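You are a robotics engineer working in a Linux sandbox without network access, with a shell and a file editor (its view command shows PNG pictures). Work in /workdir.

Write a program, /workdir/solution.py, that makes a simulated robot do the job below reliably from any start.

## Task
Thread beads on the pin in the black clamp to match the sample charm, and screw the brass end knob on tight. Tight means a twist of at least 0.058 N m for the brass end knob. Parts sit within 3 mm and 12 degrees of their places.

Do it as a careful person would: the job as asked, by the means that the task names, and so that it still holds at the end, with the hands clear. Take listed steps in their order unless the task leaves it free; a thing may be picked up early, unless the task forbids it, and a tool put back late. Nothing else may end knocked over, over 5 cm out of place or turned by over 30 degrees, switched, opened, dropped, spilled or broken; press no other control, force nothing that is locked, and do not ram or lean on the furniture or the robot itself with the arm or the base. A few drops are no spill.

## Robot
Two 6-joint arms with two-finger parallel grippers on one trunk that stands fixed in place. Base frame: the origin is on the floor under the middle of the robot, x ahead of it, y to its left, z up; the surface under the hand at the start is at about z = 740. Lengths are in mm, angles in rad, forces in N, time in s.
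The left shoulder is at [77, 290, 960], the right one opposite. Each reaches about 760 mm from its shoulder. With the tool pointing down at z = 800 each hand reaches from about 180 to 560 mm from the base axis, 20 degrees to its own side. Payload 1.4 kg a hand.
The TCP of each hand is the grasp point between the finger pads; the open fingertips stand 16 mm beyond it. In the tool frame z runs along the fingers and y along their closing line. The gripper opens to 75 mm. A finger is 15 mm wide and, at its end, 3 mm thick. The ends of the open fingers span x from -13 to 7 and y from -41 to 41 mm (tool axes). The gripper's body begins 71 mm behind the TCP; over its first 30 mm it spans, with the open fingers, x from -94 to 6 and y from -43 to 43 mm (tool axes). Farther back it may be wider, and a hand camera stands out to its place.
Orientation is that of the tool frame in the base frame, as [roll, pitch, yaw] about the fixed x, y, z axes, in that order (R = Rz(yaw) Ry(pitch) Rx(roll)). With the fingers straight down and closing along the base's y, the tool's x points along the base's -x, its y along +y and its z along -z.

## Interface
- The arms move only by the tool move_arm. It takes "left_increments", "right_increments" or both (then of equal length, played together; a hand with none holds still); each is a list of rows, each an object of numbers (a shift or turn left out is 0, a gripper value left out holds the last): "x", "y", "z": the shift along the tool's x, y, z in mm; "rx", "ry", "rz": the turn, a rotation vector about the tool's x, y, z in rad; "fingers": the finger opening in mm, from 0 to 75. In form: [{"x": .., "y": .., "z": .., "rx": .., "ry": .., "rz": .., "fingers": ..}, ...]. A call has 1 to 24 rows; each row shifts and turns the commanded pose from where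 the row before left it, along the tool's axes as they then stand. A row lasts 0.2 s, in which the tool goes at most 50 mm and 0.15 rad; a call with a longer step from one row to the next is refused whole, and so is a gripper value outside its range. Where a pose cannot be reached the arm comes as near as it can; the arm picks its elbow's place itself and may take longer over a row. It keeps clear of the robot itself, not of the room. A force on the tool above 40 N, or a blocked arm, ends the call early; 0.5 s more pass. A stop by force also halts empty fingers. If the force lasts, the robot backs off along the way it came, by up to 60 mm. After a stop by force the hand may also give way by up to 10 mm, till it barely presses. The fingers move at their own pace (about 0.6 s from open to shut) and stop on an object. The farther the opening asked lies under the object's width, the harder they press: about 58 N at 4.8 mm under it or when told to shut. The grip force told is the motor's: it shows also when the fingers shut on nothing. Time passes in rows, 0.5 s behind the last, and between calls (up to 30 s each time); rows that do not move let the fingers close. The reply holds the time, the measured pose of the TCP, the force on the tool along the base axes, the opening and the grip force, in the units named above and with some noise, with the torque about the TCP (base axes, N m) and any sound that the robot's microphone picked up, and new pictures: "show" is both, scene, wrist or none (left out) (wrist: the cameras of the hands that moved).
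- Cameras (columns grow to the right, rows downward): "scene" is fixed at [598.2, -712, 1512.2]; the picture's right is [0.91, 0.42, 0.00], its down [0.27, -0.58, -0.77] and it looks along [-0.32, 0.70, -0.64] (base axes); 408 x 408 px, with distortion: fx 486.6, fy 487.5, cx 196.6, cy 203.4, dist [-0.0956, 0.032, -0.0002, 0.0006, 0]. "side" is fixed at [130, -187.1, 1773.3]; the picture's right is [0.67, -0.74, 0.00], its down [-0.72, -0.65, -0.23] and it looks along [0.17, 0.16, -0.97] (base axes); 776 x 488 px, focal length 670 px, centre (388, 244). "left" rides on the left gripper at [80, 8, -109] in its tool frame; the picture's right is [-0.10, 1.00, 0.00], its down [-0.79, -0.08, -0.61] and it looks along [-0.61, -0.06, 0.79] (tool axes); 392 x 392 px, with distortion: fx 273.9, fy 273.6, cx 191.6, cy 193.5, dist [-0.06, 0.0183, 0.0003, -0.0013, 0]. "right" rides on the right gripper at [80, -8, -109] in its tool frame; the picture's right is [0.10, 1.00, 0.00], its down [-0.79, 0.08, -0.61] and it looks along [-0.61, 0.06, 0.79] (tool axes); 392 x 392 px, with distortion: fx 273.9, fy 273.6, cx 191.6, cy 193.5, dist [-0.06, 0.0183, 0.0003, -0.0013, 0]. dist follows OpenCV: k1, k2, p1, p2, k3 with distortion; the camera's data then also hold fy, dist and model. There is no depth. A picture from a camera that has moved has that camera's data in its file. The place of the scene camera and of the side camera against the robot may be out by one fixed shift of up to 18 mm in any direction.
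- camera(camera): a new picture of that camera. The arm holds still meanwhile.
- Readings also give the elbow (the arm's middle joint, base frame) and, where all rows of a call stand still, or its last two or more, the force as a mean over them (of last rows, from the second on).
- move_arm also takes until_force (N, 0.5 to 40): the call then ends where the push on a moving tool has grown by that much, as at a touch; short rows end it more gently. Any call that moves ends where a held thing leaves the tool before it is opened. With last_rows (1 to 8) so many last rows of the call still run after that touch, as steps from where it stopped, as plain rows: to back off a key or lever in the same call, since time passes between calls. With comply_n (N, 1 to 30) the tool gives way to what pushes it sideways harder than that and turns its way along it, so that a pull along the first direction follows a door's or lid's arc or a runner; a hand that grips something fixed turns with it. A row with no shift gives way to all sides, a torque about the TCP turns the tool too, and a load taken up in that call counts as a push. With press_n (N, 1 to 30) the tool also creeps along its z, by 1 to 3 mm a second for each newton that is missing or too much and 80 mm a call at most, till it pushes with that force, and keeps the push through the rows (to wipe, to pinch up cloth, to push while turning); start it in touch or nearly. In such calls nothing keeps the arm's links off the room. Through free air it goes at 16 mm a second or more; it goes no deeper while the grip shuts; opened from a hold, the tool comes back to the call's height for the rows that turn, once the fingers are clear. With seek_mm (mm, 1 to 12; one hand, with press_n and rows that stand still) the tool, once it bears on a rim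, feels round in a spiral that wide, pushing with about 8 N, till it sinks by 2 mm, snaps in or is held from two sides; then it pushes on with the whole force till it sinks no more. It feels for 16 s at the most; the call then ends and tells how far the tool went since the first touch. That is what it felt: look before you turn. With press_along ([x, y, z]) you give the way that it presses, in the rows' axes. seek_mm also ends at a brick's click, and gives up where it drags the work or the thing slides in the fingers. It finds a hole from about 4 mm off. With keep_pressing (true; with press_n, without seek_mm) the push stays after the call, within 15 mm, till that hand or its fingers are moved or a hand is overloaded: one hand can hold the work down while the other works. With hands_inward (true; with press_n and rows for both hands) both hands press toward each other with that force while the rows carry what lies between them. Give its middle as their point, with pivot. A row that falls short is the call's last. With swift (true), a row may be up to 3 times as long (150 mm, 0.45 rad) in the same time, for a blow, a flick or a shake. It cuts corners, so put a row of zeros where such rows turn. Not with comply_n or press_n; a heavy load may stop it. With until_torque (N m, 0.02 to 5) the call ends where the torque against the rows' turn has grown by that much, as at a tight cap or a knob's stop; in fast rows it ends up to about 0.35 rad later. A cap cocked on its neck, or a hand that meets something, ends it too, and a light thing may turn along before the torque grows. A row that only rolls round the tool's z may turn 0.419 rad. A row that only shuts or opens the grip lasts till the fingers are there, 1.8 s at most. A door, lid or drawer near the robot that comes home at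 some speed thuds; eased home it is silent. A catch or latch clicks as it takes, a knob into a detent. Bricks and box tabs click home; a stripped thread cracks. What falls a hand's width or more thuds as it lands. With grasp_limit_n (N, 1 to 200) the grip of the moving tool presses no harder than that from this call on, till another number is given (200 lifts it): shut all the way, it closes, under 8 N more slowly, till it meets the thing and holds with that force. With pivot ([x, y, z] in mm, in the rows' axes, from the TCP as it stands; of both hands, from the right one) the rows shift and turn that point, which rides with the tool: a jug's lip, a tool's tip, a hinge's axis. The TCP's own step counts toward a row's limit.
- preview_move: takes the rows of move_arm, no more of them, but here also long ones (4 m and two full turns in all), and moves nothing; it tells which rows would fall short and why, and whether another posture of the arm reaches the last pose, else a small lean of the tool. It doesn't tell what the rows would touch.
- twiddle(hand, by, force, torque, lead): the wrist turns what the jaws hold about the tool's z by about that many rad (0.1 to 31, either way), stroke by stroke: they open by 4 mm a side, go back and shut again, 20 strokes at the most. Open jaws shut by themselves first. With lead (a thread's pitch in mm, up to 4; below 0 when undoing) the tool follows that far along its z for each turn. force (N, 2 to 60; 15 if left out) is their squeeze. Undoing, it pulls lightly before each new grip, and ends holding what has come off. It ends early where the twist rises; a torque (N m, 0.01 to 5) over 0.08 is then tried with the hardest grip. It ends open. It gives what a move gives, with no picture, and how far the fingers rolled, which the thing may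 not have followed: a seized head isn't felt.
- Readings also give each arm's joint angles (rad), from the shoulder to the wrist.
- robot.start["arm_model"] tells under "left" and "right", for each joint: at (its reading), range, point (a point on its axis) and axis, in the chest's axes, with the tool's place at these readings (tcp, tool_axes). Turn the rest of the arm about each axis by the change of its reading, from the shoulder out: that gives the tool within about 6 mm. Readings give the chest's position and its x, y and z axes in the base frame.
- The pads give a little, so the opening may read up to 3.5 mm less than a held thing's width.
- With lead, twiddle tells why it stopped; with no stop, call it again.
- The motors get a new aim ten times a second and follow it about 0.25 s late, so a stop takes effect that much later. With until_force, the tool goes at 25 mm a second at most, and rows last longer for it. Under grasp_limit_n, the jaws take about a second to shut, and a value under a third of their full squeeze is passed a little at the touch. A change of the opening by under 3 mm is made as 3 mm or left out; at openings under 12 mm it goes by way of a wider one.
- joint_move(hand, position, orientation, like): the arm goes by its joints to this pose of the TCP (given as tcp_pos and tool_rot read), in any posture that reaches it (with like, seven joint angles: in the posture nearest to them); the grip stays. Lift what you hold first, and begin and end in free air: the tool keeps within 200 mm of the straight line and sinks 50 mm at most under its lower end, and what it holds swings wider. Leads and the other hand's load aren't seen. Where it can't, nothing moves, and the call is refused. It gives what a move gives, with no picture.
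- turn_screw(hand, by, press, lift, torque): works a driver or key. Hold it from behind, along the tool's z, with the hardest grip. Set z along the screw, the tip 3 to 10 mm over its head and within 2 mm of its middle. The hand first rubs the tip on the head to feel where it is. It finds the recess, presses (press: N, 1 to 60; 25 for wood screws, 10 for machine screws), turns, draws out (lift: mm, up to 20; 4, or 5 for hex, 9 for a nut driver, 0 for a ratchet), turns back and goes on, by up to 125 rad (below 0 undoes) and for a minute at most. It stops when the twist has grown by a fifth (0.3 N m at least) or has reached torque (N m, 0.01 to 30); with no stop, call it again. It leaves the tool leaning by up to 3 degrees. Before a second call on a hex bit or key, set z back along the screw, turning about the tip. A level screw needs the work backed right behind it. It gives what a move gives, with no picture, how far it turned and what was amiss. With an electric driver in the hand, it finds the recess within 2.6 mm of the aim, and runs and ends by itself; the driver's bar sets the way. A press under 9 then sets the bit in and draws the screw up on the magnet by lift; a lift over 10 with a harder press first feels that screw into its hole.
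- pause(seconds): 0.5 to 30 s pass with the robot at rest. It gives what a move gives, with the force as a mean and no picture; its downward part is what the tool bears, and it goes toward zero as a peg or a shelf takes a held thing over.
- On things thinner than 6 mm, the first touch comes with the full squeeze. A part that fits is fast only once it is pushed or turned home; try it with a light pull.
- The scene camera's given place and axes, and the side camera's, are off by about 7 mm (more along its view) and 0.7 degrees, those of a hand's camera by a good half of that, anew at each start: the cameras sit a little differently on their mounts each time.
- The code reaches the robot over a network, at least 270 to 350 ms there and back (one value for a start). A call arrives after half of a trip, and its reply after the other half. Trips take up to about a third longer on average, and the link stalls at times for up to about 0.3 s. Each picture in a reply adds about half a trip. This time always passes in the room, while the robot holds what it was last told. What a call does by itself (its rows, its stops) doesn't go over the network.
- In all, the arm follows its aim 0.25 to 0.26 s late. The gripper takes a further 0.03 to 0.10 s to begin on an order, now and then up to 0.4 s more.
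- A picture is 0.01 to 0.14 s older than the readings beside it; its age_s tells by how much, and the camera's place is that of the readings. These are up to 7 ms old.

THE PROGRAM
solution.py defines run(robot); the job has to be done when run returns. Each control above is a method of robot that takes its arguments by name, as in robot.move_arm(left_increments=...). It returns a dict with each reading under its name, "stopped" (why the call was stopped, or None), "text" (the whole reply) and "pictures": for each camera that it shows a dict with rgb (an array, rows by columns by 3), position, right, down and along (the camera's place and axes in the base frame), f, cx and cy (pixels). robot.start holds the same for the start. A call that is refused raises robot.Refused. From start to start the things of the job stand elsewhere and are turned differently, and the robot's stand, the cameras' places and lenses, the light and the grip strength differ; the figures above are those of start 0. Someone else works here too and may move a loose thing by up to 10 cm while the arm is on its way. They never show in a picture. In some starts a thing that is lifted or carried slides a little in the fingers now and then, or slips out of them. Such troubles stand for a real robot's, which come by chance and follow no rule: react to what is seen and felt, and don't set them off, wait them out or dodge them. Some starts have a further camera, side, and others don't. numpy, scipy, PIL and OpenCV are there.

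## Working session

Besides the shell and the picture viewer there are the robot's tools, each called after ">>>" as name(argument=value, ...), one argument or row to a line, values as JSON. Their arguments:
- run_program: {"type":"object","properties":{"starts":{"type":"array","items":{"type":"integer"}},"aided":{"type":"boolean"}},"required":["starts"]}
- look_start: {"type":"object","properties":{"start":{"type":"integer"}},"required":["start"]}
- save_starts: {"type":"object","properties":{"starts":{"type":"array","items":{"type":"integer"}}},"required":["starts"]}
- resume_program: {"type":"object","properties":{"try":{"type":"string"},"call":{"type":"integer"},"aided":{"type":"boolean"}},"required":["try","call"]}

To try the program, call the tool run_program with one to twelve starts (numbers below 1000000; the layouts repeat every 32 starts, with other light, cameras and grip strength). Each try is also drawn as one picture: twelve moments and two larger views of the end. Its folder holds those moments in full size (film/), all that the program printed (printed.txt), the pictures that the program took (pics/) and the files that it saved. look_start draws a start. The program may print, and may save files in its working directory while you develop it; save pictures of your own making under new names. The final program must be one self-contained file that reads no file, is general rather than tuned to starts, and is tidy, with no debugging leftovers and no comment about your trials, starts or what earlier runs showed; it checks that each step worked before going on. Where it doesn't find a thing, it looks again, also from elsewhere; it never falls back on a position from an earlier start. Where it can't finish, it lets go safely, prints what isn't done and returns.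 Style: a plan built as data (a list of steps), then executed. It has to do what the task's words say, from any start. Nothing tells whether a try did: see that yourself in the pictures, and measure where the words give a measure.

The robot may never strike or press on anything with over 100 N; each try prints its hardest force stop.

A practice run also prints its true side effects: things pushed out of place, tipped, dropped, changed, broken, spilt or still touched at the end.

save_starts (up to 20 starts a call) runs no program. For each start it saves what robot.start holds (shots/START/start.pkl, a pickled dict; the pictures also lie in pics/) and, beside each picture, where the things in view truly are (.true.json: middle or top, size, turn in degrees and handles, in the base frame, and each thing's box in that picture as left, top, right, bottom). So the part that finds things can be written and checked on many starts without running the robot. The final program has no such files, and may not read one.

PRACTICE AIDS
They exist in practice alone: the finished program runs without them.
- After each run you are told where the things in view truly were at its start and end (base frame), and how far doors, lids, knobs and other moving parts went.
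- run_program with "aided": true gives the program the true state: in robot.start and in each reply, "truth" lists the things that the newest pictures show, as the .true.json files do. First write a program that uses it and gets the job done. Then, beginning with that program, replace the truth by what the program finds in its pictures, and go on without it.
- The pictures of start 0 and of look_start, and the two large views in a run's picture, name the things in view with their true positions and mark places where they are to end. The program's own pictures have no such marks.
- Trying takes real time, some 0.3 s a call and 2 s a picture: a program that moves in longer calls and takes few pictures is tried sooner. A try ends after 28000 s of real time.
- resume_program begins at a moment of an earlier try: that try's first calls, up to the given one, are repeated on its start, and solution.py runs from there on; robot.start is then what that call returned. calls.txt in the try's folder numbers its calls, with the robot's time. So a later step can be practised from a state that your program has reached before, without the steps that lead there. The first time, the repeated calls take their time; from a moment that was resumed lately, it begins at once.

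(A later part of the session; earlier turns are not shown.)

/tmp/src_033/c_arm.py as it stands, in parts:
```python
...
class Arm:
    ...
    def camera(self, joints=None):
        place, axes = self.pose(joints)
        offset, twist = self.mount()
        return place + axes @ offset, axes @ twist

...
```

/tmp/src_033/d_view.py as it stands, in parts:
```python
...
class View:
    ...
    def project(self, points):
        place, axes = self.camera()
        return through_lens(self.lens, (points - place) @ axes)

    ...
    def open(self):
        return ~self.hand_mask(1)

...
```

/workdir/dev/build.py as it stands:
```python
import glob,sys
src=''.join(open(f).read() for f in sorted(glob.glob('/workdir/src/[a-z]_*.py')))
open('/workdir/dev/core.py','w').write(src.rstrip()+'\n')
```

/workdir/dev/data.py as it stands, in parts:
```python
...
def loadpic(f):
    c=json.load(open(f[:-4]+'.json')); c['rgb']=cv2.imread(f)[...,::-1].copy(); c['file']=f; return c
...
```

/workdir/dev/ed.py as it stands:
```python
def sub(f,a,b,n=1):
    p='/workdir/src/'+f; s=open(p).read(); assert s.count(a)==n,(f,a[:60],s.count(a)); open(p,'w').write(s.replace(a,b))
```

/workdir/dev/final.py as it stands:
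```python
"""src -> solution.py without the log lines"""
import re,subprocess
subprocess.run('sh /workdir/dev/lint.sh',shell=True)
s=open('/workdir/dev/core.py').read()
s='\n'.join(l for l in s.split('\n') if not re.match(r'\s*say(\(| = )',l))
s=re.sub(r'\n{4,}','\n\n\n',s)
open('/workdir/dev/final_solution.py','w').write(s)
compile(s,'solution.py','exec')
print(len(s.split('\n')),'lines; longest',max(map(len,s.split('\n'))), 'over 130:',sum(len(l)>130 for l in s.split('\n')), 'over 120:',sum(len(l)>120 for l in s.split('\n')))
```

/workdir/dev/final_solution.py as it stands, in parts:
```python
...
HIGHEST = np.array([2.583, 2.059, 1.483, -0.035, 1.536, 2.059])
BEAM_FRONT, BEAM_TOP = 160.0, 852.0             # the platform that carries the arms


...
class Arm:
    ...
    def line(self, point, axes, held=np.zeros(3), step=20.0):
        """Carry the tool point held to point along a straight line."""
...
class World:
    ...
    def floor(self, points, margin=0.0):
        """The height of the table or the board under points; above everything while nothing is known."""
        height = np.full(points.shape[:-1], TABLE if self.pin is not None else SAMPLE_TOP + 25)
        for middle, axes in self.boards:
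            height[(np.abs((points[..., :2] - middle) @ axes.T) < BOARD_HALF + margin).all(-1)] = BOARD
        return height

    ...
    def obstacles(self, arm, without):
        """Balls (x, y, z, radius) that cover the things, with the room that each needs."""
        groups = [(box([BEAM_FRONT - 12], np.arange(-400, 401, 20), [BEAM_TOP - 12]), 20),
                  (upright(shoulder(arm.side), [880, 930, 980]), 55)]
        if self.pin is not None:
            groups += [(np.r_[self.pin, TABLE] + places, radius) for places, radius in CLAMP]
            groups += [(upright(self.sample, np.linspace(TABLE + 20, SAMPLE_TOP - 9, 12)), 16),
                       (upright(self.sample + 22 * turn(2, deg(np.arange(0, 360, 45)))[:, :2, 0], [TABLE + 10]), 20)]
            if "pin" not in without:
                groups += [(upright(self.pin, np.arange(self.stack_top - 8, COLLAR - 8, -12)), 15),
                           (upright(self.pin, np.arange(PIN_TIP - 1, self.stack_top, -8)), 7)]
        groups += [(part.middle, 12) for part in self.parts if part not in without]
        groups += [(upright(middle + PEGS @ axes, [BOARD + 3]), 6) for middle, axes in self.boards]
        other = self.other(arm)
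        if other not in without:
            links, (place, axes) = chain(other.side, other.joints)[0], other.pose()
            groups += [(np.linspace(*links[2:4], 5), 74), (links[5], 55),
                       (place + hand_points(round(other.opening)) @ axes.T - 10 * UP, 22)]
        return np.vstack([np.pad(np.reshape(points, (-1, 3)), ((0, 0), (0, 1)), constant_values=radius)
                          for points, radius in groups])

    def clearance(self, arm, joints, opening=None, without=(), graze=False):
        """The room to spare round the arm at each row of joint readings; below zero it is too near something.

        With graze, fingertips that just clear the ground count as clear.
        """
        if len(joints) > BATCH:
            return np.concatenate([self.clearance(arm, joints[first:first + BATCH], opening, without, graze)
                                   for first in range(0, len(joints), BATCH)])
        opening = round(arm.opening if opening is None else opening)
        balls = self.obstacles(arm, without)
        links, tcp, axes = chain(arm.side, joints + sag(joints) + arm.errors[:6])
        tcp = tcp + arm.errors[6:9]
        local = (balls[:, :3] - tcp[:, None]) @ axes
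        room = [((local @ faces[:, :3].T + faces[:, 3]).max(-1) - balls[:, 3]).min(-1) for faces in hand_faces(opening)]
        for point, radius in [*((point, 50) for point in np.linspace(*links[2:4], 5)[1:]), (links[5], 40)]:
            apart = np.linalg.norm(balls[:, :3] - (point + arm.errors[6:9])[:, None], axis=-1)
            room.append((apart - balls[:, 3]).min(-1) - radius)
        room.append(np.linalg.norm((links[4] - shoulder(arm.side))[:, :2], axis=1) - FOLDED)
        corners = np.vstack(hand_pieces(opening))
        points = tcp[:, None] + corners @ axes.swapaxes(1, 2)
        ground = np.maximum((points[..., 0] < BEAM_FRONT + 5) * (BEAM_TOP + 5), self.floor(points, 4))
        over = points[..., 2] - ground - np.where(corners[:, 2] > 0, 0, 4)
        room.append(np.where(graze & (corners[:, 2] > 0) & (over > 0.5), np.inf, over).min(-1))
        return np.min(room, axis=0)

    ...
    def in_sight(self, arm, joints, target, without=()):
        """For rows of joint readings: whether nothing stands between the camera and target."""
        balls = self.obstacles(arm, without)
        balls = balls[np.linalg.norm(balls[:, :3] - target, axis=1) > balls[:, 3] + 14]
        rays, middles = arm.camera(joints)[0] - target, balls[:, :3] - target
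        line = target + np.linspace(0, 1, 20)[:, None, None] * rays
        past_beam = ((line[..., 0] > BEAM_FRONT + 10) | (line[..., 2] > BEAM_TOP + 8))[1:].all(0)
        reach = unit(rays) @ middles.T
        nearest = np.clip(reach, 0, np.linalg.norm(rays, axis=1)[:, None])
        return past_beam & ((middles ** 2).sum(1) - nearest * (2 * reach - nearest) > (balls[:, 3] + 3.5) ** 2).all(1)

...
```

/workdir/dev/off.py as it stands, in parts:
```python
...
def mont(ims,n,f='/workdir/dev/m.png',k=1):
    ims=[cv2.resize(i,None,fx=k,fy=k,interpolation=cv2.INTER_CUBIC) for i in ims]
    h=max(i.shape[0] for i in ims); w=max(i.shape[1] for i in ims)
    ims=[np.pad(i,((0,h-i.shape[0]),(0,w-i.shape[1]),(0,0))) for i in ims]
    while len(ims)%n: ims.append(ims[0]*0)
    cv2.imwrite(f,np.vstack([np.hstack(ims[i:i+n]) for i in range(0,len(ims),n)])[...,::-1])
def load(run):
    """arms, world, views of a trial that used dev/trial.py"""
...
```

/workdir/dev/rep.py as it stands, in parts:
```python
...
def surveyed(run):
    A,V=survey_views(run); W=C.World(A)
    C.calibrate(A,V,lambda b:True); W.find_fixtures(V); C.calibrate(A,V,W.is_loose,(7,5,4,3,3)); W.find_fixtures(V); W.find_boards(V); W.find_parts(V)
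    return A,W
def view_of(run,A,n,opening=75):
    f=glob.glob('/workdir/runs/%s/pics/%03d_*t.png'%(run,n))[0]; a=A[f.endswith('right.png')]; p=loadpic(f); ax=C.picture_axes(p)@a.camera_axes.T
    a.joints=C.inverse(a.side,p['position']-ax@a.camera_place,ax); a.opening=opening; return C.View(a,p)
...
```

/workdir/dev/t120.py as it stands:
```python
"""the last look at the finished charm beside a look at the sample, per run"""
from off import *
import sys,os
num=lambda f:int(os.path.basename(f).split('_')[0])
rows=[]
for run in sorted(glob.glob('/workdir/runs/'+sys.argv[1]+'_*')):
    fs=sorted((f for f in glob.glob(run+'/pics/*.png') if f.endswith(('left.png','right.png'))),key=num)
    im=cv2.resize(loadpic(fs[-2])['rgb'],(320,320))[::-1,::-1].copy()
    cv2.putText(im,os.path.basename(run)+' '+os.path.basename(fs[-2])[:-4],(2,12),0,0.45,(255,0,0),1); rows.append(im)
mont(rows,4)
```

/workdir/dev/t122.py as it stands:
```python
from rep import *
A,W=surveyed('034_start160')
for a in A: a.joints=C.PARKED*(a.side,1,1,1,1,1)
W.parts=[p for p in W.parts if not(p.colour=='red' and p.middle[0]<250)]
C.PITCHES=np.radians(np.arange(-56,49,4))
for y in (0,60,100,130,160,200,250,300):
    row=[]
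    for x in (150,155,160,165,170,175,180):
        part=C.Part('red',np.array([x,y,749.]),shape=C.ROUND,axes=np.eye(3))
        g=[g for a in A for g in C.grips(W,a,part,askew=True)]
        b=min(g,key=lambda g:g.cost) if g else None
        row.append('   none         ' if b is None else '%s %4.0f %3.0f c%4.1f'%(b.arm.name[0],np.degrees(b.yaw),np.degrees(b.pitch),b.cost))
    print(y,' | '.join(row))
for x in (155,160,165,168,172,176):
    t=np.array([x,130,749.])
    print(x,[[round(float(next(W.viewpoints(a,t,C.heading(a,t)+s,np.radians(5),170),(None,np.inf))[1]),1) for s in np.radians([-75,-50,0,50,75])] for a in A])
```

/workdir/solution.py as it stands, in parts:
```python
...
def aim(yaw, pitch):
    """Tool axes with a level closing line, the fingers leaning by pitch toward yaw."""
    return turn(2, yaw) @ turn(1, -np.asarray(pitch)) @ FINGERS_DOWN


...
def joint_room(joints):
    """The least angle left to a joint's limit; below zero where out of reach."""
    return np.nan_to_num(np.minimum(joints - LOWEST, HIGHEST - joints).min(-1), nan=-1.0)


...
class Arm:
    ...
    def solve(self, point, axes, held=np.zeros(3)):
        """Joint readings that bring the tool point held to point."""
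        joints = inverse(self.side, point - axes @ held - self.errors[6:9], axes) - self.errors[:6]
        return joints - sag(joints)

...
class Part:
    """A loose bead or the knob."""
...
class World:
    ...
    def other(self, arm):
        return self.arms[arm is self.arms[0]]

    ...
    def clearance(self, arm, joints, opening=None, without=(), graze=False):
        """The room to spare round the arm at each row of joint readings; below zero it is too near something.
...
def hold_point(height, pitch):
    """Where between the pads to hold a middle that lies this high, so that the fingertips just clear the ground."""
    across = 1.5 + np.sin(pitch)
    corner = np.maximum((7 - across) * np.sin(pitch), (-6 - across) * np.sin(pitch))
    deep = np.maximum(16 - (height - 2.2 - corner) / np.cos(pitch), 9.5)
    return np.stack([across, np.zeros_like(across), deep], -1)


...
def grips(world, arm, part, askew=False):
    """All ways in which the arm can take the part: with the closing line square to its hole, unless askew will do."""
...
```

```bash
cd /workdir/dev; python - <<'EOF'
import glob,json,numpy as np
f=sorted(glob.glob('/workdir/shots/0/pics/*.true.json'))[0]; print(open(f).read()[:400])
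xs=set()
for f in glob.glob('/workdir/shots/*/pics/*.true.json'):
    t=json.load(open(f))
    if isinstance(t,dict): t=next(v for v in t.values() if isinstance(v,list))
    for it in t:
        n=it.get('name','')
        if ('bead' in n and 'board' not in n) or 'end knob' in n:
            m=next((v for k,v in it.items() if isinstance(v,list) and len(v)==3 and k.startswith(('middle','top'))),None)
            if m: xs.add((round(m[0]),round(m[1]),f.split('/')[3],n))
xs=sorted(xs); print(len(xs),xs[:14])
EOF
cat > t123.py <<'EOF'
from rep import *
run='034_start160'; A,W=surveyed(run); ims=[]
for n in (112,119,156,169,171,154):
    v=view_of(run,A,n); p=loadpic(glob.glob('/workdir/runs/%s/pics/%03d_*t.png'%(run,n))[0]); im=cv2.resize(p['rgb'],None,fx=1.3,fy=1.3)
    for (x,z),c in (((160,852),(255,0,0)),((160,822),(255,255,0)),((160,792),(0,255,255)),((150,740),(255,0,255)),((130,740),(0,0,255))):
        P=np.array([(x,y,z) for y in range(-100,400,10)],float); cam,ax=v.camera()
        ok=((P-cam)@ax[:,2])>40
        for u in v.project(P[ok]):
            if abs(u).max()<2000: cv2.circle(im,tuple(int(k) for k in u*1.3),1,c,-1)
    ims.append(im)
mont(ims,3)
EOF
timeout 300 python t123.py
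```

```text
{"time_s": 0.0, "things": [{"name": "red round bead", "centre": [217.0, 83.0, 749.0], "size": [22.0, 22.0, 19.0], "yaw": -153.0, "tilt": 0, "foot_top_z": [740.0, 759.0], "box": [125, -12, 143, -4]}, {"name": "cream cube bead", "centre": [498.0, -46.0, 748.0], "size": [16.0, 16.0, 16.0], "yaw": 33.0, "tilt": 0, "foot_top_z": [740.0, 756.0], "box": [84, 187, 99, 202]}, {"name": "teal barrel bead", "
0 []
```

View /workdir/dev/m.png

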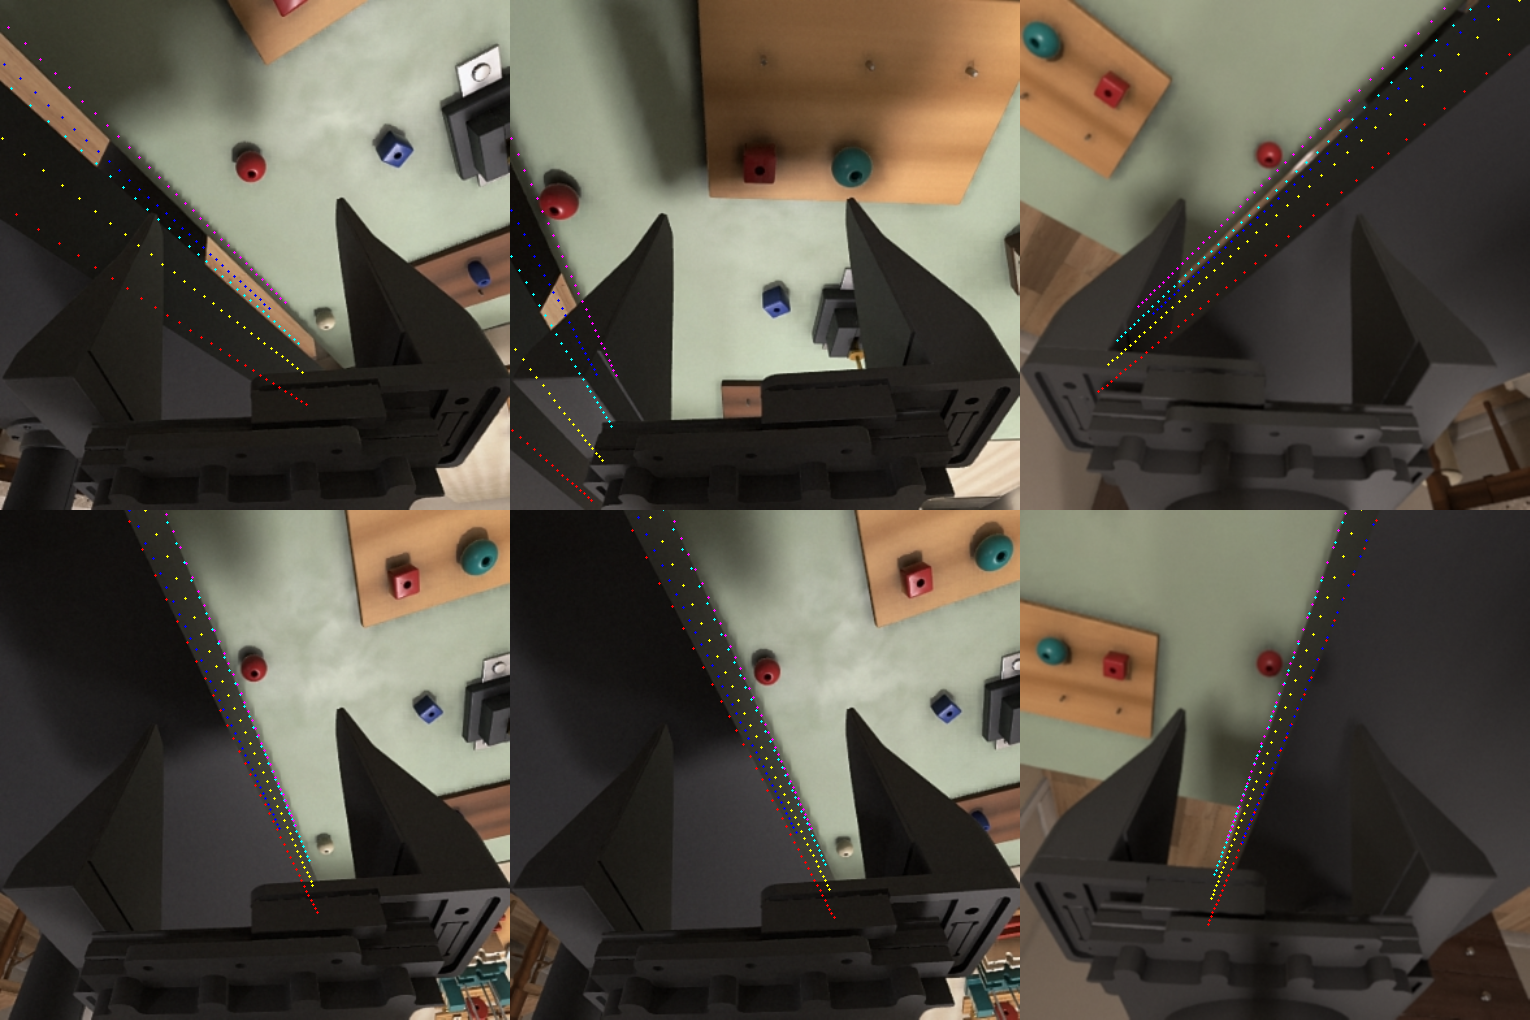

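```bash
cd /workdir/dev; grep -n "BEAM" ../src/[a-z]_*.py | cut -c1-170; python - <<'EOF'
import glob,re
from ed import sub
import os
def where(s):
    return os.path.basename(next(f for f in sorted(glob.glob('/workdir/src/[a-z]_*.py')) if s in open(f).read()))
def rep(old,new): sub(where(old),old,new)
rep("""BEAM_FRONT, BEAM_TOP = 160.0, 852.0             # the platform that carries the arms
""","""BEAM_FRONT, BEAM_BOTTOM, BEAM_TOP = 160.0, 792.0, 852.0    # the platform that carries the arms
""")
rep("np.arange(-400, 401, 20), [BEAM_TOP - 12]), 20),","np.arange(-400, 401, 20), [BEAM_BOTTOM + 12, BEAM_TOP - 12]), 20),")
rep("""        ground = np.maximum((points[..., 0] < BEAM_FRONT + 5) * (BEAM_TOP + 5), self.floor(points, 4))
""","""        front = BEAM_FRONT + np.where(points[..., 2] > BEAM_BOTTOM - 8, 5, -10)
        ground = np.maximum((points[..., 0] < front) * (BEAM_TOP + 5), self.floor(points, 4))
""")
rep("""        past_beam = ((line[..., 0] > BEAM_FRONT + 10) | (line[..., 2] > BEAM_TOP + 8))[1:].all(0)
""","""        beside = (line[..., 2] > BEAM_BOTTOM - 8) & (line[..., 2] < BEAM_TOP + 8)
        past_beam = ~(beside & (line[..., 0] < BEAM_FRONT + 10)).any(0)
""")
EOF
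python final.py; python unused.py final_solution.py; diff ../solution.py final_solution.py; sed -i 's/^C.PITCHES=.*$//' t122.py; sed -i 's/for x in (150,155,160,165,170,175,180)/for x in (160,165,170,175,180,190,200)/' t122.py; timeout 500 python t122.py
```

```text
../src/b_geom.py:57:BEAM_FRONT, BEAM_TOP = 160.0, 852.0             # the platform that carries the arms
../src/e_world.py:197:        groups = [(box([BEAM_FRONT - 12], np.arange(-400, 401, 20), [BEAM_TOP - 12]), 20),
../src/e_world.py:236:        ground = np.maximum((points[..., 0] < BEAM_FRONT + 5) * (BEAM_TOP + 5), self.floor(points, 4))
../src/e_world.py:284:        past_beam = ((line[..., 0] > BEAM_FRONT + 10) | (line[..., 2] > BEAM_TOP + 8))[1:].all(0)
2240 lines; longest 120 over 130: 0 over 120: 0
undefined set()
while: [1368, 1609, 876]
92c92
< BEAM_FRONT, BEAM_TOP = 160.0, 852.0             # the platform that carries the arms
---
> BEAM_FRONT, BEAM_BOTTOM, BEAM_TOP = 160.0, 792.0, 852.0    # the platform that carries the arms
887c887
<         groups = [(box([BEAM_FRONT - 12], np.arange(-400, 401, 20), [BEAM_TOP - 12]), 20),
---
>         groups = [(box([BEAM_FRONT - 12], np.arange(-400, 401, 20), [BEAM_BOTTOM + 12, BEAM_TOP - 12]), 20),
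926c926,927
<         ground = np.maximum((points[..., 0] < BEAM_FRONT + 5) * (BEAM_TOP + 5), self.floor(points, 4))
---
>         front = BEAM_FRONT + np.where(points[..., 2] > BEAM_BOTTOM - 8, 5, -10)
>         ground = np.maximum((points[..., 0] < front) * (BEAM_TOP + 5), self.floor(points, 4))
974c975,976
<         past_beam = ((line[..., 0] > BEAM_FRONT + 10) | (line[..., 2] > BEAM_TOP + 8))[1:].all(0)
---
>         beside = (line[..., 2] > BEAM_BOTTOM - 8) & (line[..., 2] < BEAM_TOP + 8)
>         past_beam = ~(beside & (line[..., 0] < BEAM_FRONT + 10)).any(0)
0    none          | l    0 -28 c71.1 | l    0 -28 c45.2 | l    6 -32 c 5.2 | l  -16 -32 c 3.4 | l  -22 -24 c 1.6 | l  -18 -16 c 0.8
60    none          | r    0 -28 c71.3 | r    0 -28 c45.4 | r   -6 -32 c 7.3 | r   -8 -28 c 5.1 | l  -26 -20 c 2.2 | r   16 -16 c 1.0
100    none          | l    0 -28 c70.9 | l    0 -20 c45.9 | l   -2 -32 c30.4 | r   -8 -28 c 3.5 | r  -24 -24 c 3.2 | r   -6 -20 c 1.8
130    none          | l    0 -24 c73.3 | l    0 -20 c45.8 | l  -34 -28 c33.6 | l  -16 -28 c 5.8 | r  -20 -24 c 2.8 | l  -18 -16 c 1.4
160    none          | l    0 -24 c72.0 | l    0 -24 c45.2 | l    0 -16 c42.8 | l    0 -28 c 5.8 | l    0 -24 c 3.4 | l  -18 -16 c 2.4
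200    none          | l    0 -24 c73.2 | l    0 -20 c45.7 | l    0 -16 c42.7 | l   12 -28 c 5.8 | l   14 -24 c 2.0 | l   18 -20 c 1.1
250    none          | l    0 -28 c71.0 | l    0 -28 c46.1 | l    6 -32 c30.2 | l    8 -28 c 3.7 | l   18 -24 c 1.5 | l   20 -20 c 0.7
300    none          | l    0 -28 c71.0 | l    0 -28 c44.9 | l    0 -32 c 2.6 | l    0 -28 c 1.3 | l    4 -28 c 1.0 | l    0 -24 c 0.7
155 [[2.4, 2.6, 3.8, inf, inf], [inf, 5.7, 3.5, 2.5, 2.2]]
160 [[2.4, 2.5, 3.5, inf, inf], [inf, 5.0, 3.1, 2.4, 2.2]]
165 [[2.2, 2.4, 3.1, inf, inf], [inf, 4.1, 2.9, 2.4, 2.0]]
168 [[2.2, 2.4, 2.8, 3.3, 3.7], [inf, 3.9, 2.6, 2.4, 2.0]]
172 [[2.2, 2.4, 2.8, 2.1, 2.1], [3.3, 3.5, 2.5, 2.4, 2.0]]
176 [[2.1, 2.4, 2.7, 2.0, 2.1], [2.9, 3.2, 2.5, 2.3, 1.9]]
```

```bash
cd /workdir/dev; cat > t124.py <<'EOF'
from rep import *
A,W=surveyed('034_start160')
for a in A: a.joints=C.PARKED*(a.side,1,1,1,1,1)
W.parts=[p for p in W.parts if not(p.colour=='red' and p.middle[0]<250)]
C.PITCHES=np.radians(np.arange(-52,49,4))
for y in (0,60,100,130,160,200,250,300):
    row=[]
    for x in (160,165,168,171,175,180):
        part=C.Part('red',np.array([x,y,749.]),shape=C.ROUND,axes=np.eye(3))
        g=[g for a in A for g in C.grips(W,a,part,askew=True)]
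        b=min(g,key=lambda g:g.cost) if g else None
        row.append('   none         ' if b is None else '%s %4.0f %3.0f c%4.1f'%(b.arm.name[0],np.degrees(b.yaw),np.degrees(b.pitch),b.cost))
    print(y,' | '.join(row))
for a in A:
  for yaw in (-40,-20,0,20):
    out=[]
    for p in (-28,-32,-36,-40,-44):
        ax=C.aim(np.radians(yaw),np.radians(p)); held=C.hold_point(9.5,np.radians(p))
        q=np.array([a.solve(np.array([170,130,749.+r]),ax,held) for r in (0,35)])
        out.append('%d: room %.0f clr %s cam %s'%(p,np.degrees(C.joint_room(q).min()),W.clearance(a,np.nan_to_num(q),36,(W.other(a),),True).round(),a.camera(q)[0][:,0].round()))
    print(a.name,yaw,' | '.join(out))
EOF
timeout 400 python t124.py; grep -n "PITCHES" ../solution.py
```

```text
0    none          | l    0 -28 c71.1 | l    0 -28 c46.9 | l    0 -28 c44.5 | l    6 -32 c 5.2 | l  -16 -32 c 3.4
60    none          | r    0 -28 c71.3 | r    0 -28 c47.1 | r    0 -28 c44.7 | r   -6 -32 c 7.3 | r   -8 -28 c 5.1
100    none          | l    0 -28 c70.9 | l    0 -24 c47.4 | l    0 -20 c45.0 | l   -2 -32 c30.4 | r   -8 -28 c 3.5
130    none          | l    0 -24 c73.3 | l    0 -20 c68.2 | l    0 -20 c44.9 | l  -34 -28 c33.6 | l  -16 -28 c 5.8
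160    none          | l    0 -24 c72.0 | l    0 -24 c47.2 | l    0 -24 c44.5 | l    0 -16 c42.8 | l    0 -28 c 5.8
200    none          | l    0 -24 c73.2 | l    0 -20 c68.0 | l    0 -20 c44.8 | l    0 -16 c42.7 | l   12 -28 c 5.8
250    none          | l    0 -28 c71.0 | l    0 -28 c46.7 | l    2 -28 c46.0 | l    6 -32 c30.2 | l    8 -28 c 3.7
300    none          | l    0 -28 c71.0 | l    0 -28 c46.7 | l    0 -28 c44.2 | l    0 -32 c 2.6 | l    0 -28 c 1.3
left -40 -28: room 31 clr [-73. -38.] cam [166. 166.] | -32: room 27 clr [-73. -38.] cam [174. 174.] | -36: room 23 clr [-74. -73.] cam [182. 182.] | -40: room 19 clr [-10. -72.] cam [189. 189.] | -44: room 15 clr [-17. -71.] cam [197. 197.]
left -20 -28: room 34 clr [ 3. -7.] cam [161. 161.] | -32: room 31 clr [-2. -7.] cam [171. 171.] | -36: room 27 clr [-10. -73.] cam [181. 181.] | -40: room 23 clr [-18. -72.] cam [190. 190.] | -44: room 19 clr [-30. -71.] cam [200. 200.]
left 0 -28: room 40 clr [-11.   3.] cam [158. 158.] | -32: room 37 clr [-16.   3.] cam [168. 168.] | -36: room 33 clr [-21. -73.] cam [179. 179.] | -40: room 30 clr [-21. -72.] cam [189. 189.] | -44: room 26 clr [-26. -71.] cam [199. 199.]
left 20 -28: room 42 clr [-5. -7.] cam [156. 156.] | -32: room 45 clr [-11.  -7.] cam [166. 166.] | -36: room 43 clr [-16. -73.] cam [175. 175.] | -40: room 40 clr [-22. -72.] cam [185. 185.] | -44: room 36 clr [-28. -71.] cam [195. 195.]
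right -40 -28: room 14 clr [-73. -38.] cam [155. 155.] | -32: room 15 clr [-73. -38.] cam [164. 164.] | -36: room 16 clr [-74. -73.] cam [172. 172.] | -40: room 17 clr [-10. -72.] cam [180. 180.] | -44: room 18 clr [-17. -71.] cam [189. 189.]
right -20 -28: room 31 clr [ 3. -7.] cam [156. 156.] | -32: room 30 clr [-2. -7.] cam [166. 166.] | -36: room 28 clr [-10. -73.] cam [176. 176.] | -40: room 26 clr [-18. -72.] cam [186. 186.] | -44: room 24 clr [-25. -71.] cam [196. 196.]
right 0 -28: room 8 clr [-11.   3.] cam [158. 158.] | -32: room 3 clr [-16.   3.] cam [169. 169.] | -36: room -4 clr [-21. -73.] cam [179. 179.] | -40: room -57 clr [116. 116.] cam [nan nan] | -44: room -57 clr [116. 116.] cam [nan nan]
right 20 -28: room -57 clr [116. 116.] cam [nan nan] | -32: room -57 clr [116. 116.] cam [nan nan] | -36: room -57 clr [116. 116.] cam [nan nan] | -40: room -57 clr [116. 116.] cam [nan nan] | -44: room -57 clr [116. 116.] cam [nan nan]
1385:PITCHES = deg(np.arange(-32, 49, 4))
1458:    yaws, pitches, _ = box(yaws, PITCHES, [0]).T
1530:    for arm, pitch in itertools.product(world.arms, PITCHES):
1536:        both_ways = (costs[arm, PITCHES[1]] + costs[arm, PITCHES[-1]]).clip(max=30)
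1544:    rises = aim(0, PITCHES)[:, 2] @ grip.part_axes[:, 2]
1546:    chosen = [options[grip.arm, pitch][int(tilt > RIGHTING)] for pitch, tilt in zip(PITCHES, tilts)]
```

```bash
cd /workdir; rm -rf src; cp -r /tmp/src_033 src; cd dev; python final.py; cmp final_solution.py ../solution.py && cmp ../solution.py /tmp/solution_033.py && echo "solution.py is the tested version"; python unused.py ../solution.py; grep -nE "open\(|pickle|json|np\.load|imread|imwrite|truth|TODO|debug|say\(" ../solution.py; grep -n "print(" ../solution.py; for d in ../runs/034_*; do echo "$d: $(cut -c1-110 $d/printed.txt | uniq | tr '\n' '|')"; done; python t120.py 034
```

```text
2238 lines; longest 120 over 130: 0 over 120: 0
solution.py is the tested version
undefined set()
while: [1366, 1607, 876]
516:    def open(self):
2226:                print(f"Trouble at the step '{step.name}': {trouble}.")
2237:    print("Not done: " + "; ".join(undone) + "." if undone else "The charm matches the sample and its knob is tight.")
../runs/034_start160: Trouble at the step 'thread the red round bead': neither hand can take the red part where it lies.|Trouble at the step 'thread the red round bead': the left hand finds no place to look from.|Not done: thread the red round bead; thread the cream cube bead; thread the teal barrel bead; thread the gold |
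../runs/034_start165: Trouble at the step 'thread the teal barrel bead': the teal part has been moved, and may have rolled over.|The charm matches the sample and its knob is tight.|
../runs/034_start180: The charm matches the sample and its knob is tight.|
../runs/034_start184: The charm matches the sample and its knob is tight.|
../runs/034_start186: The charm matches the sample and its knob is tight.|
../runs/034_start187: The charm matches the sample and its knob is tight.|
../runs/034_start189: The charm matches the sample and its knob is tight.|
../runs/034_start190: The charm matches the sample and its knob is tight.|
```

View /workdir/dev/m.png

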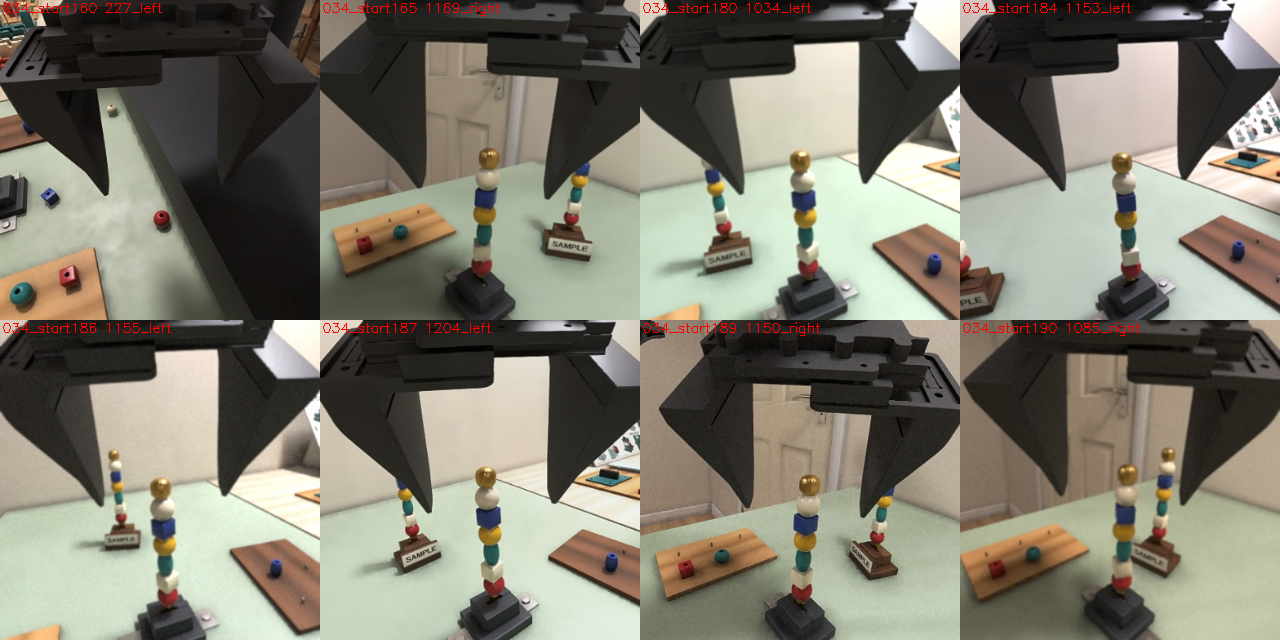

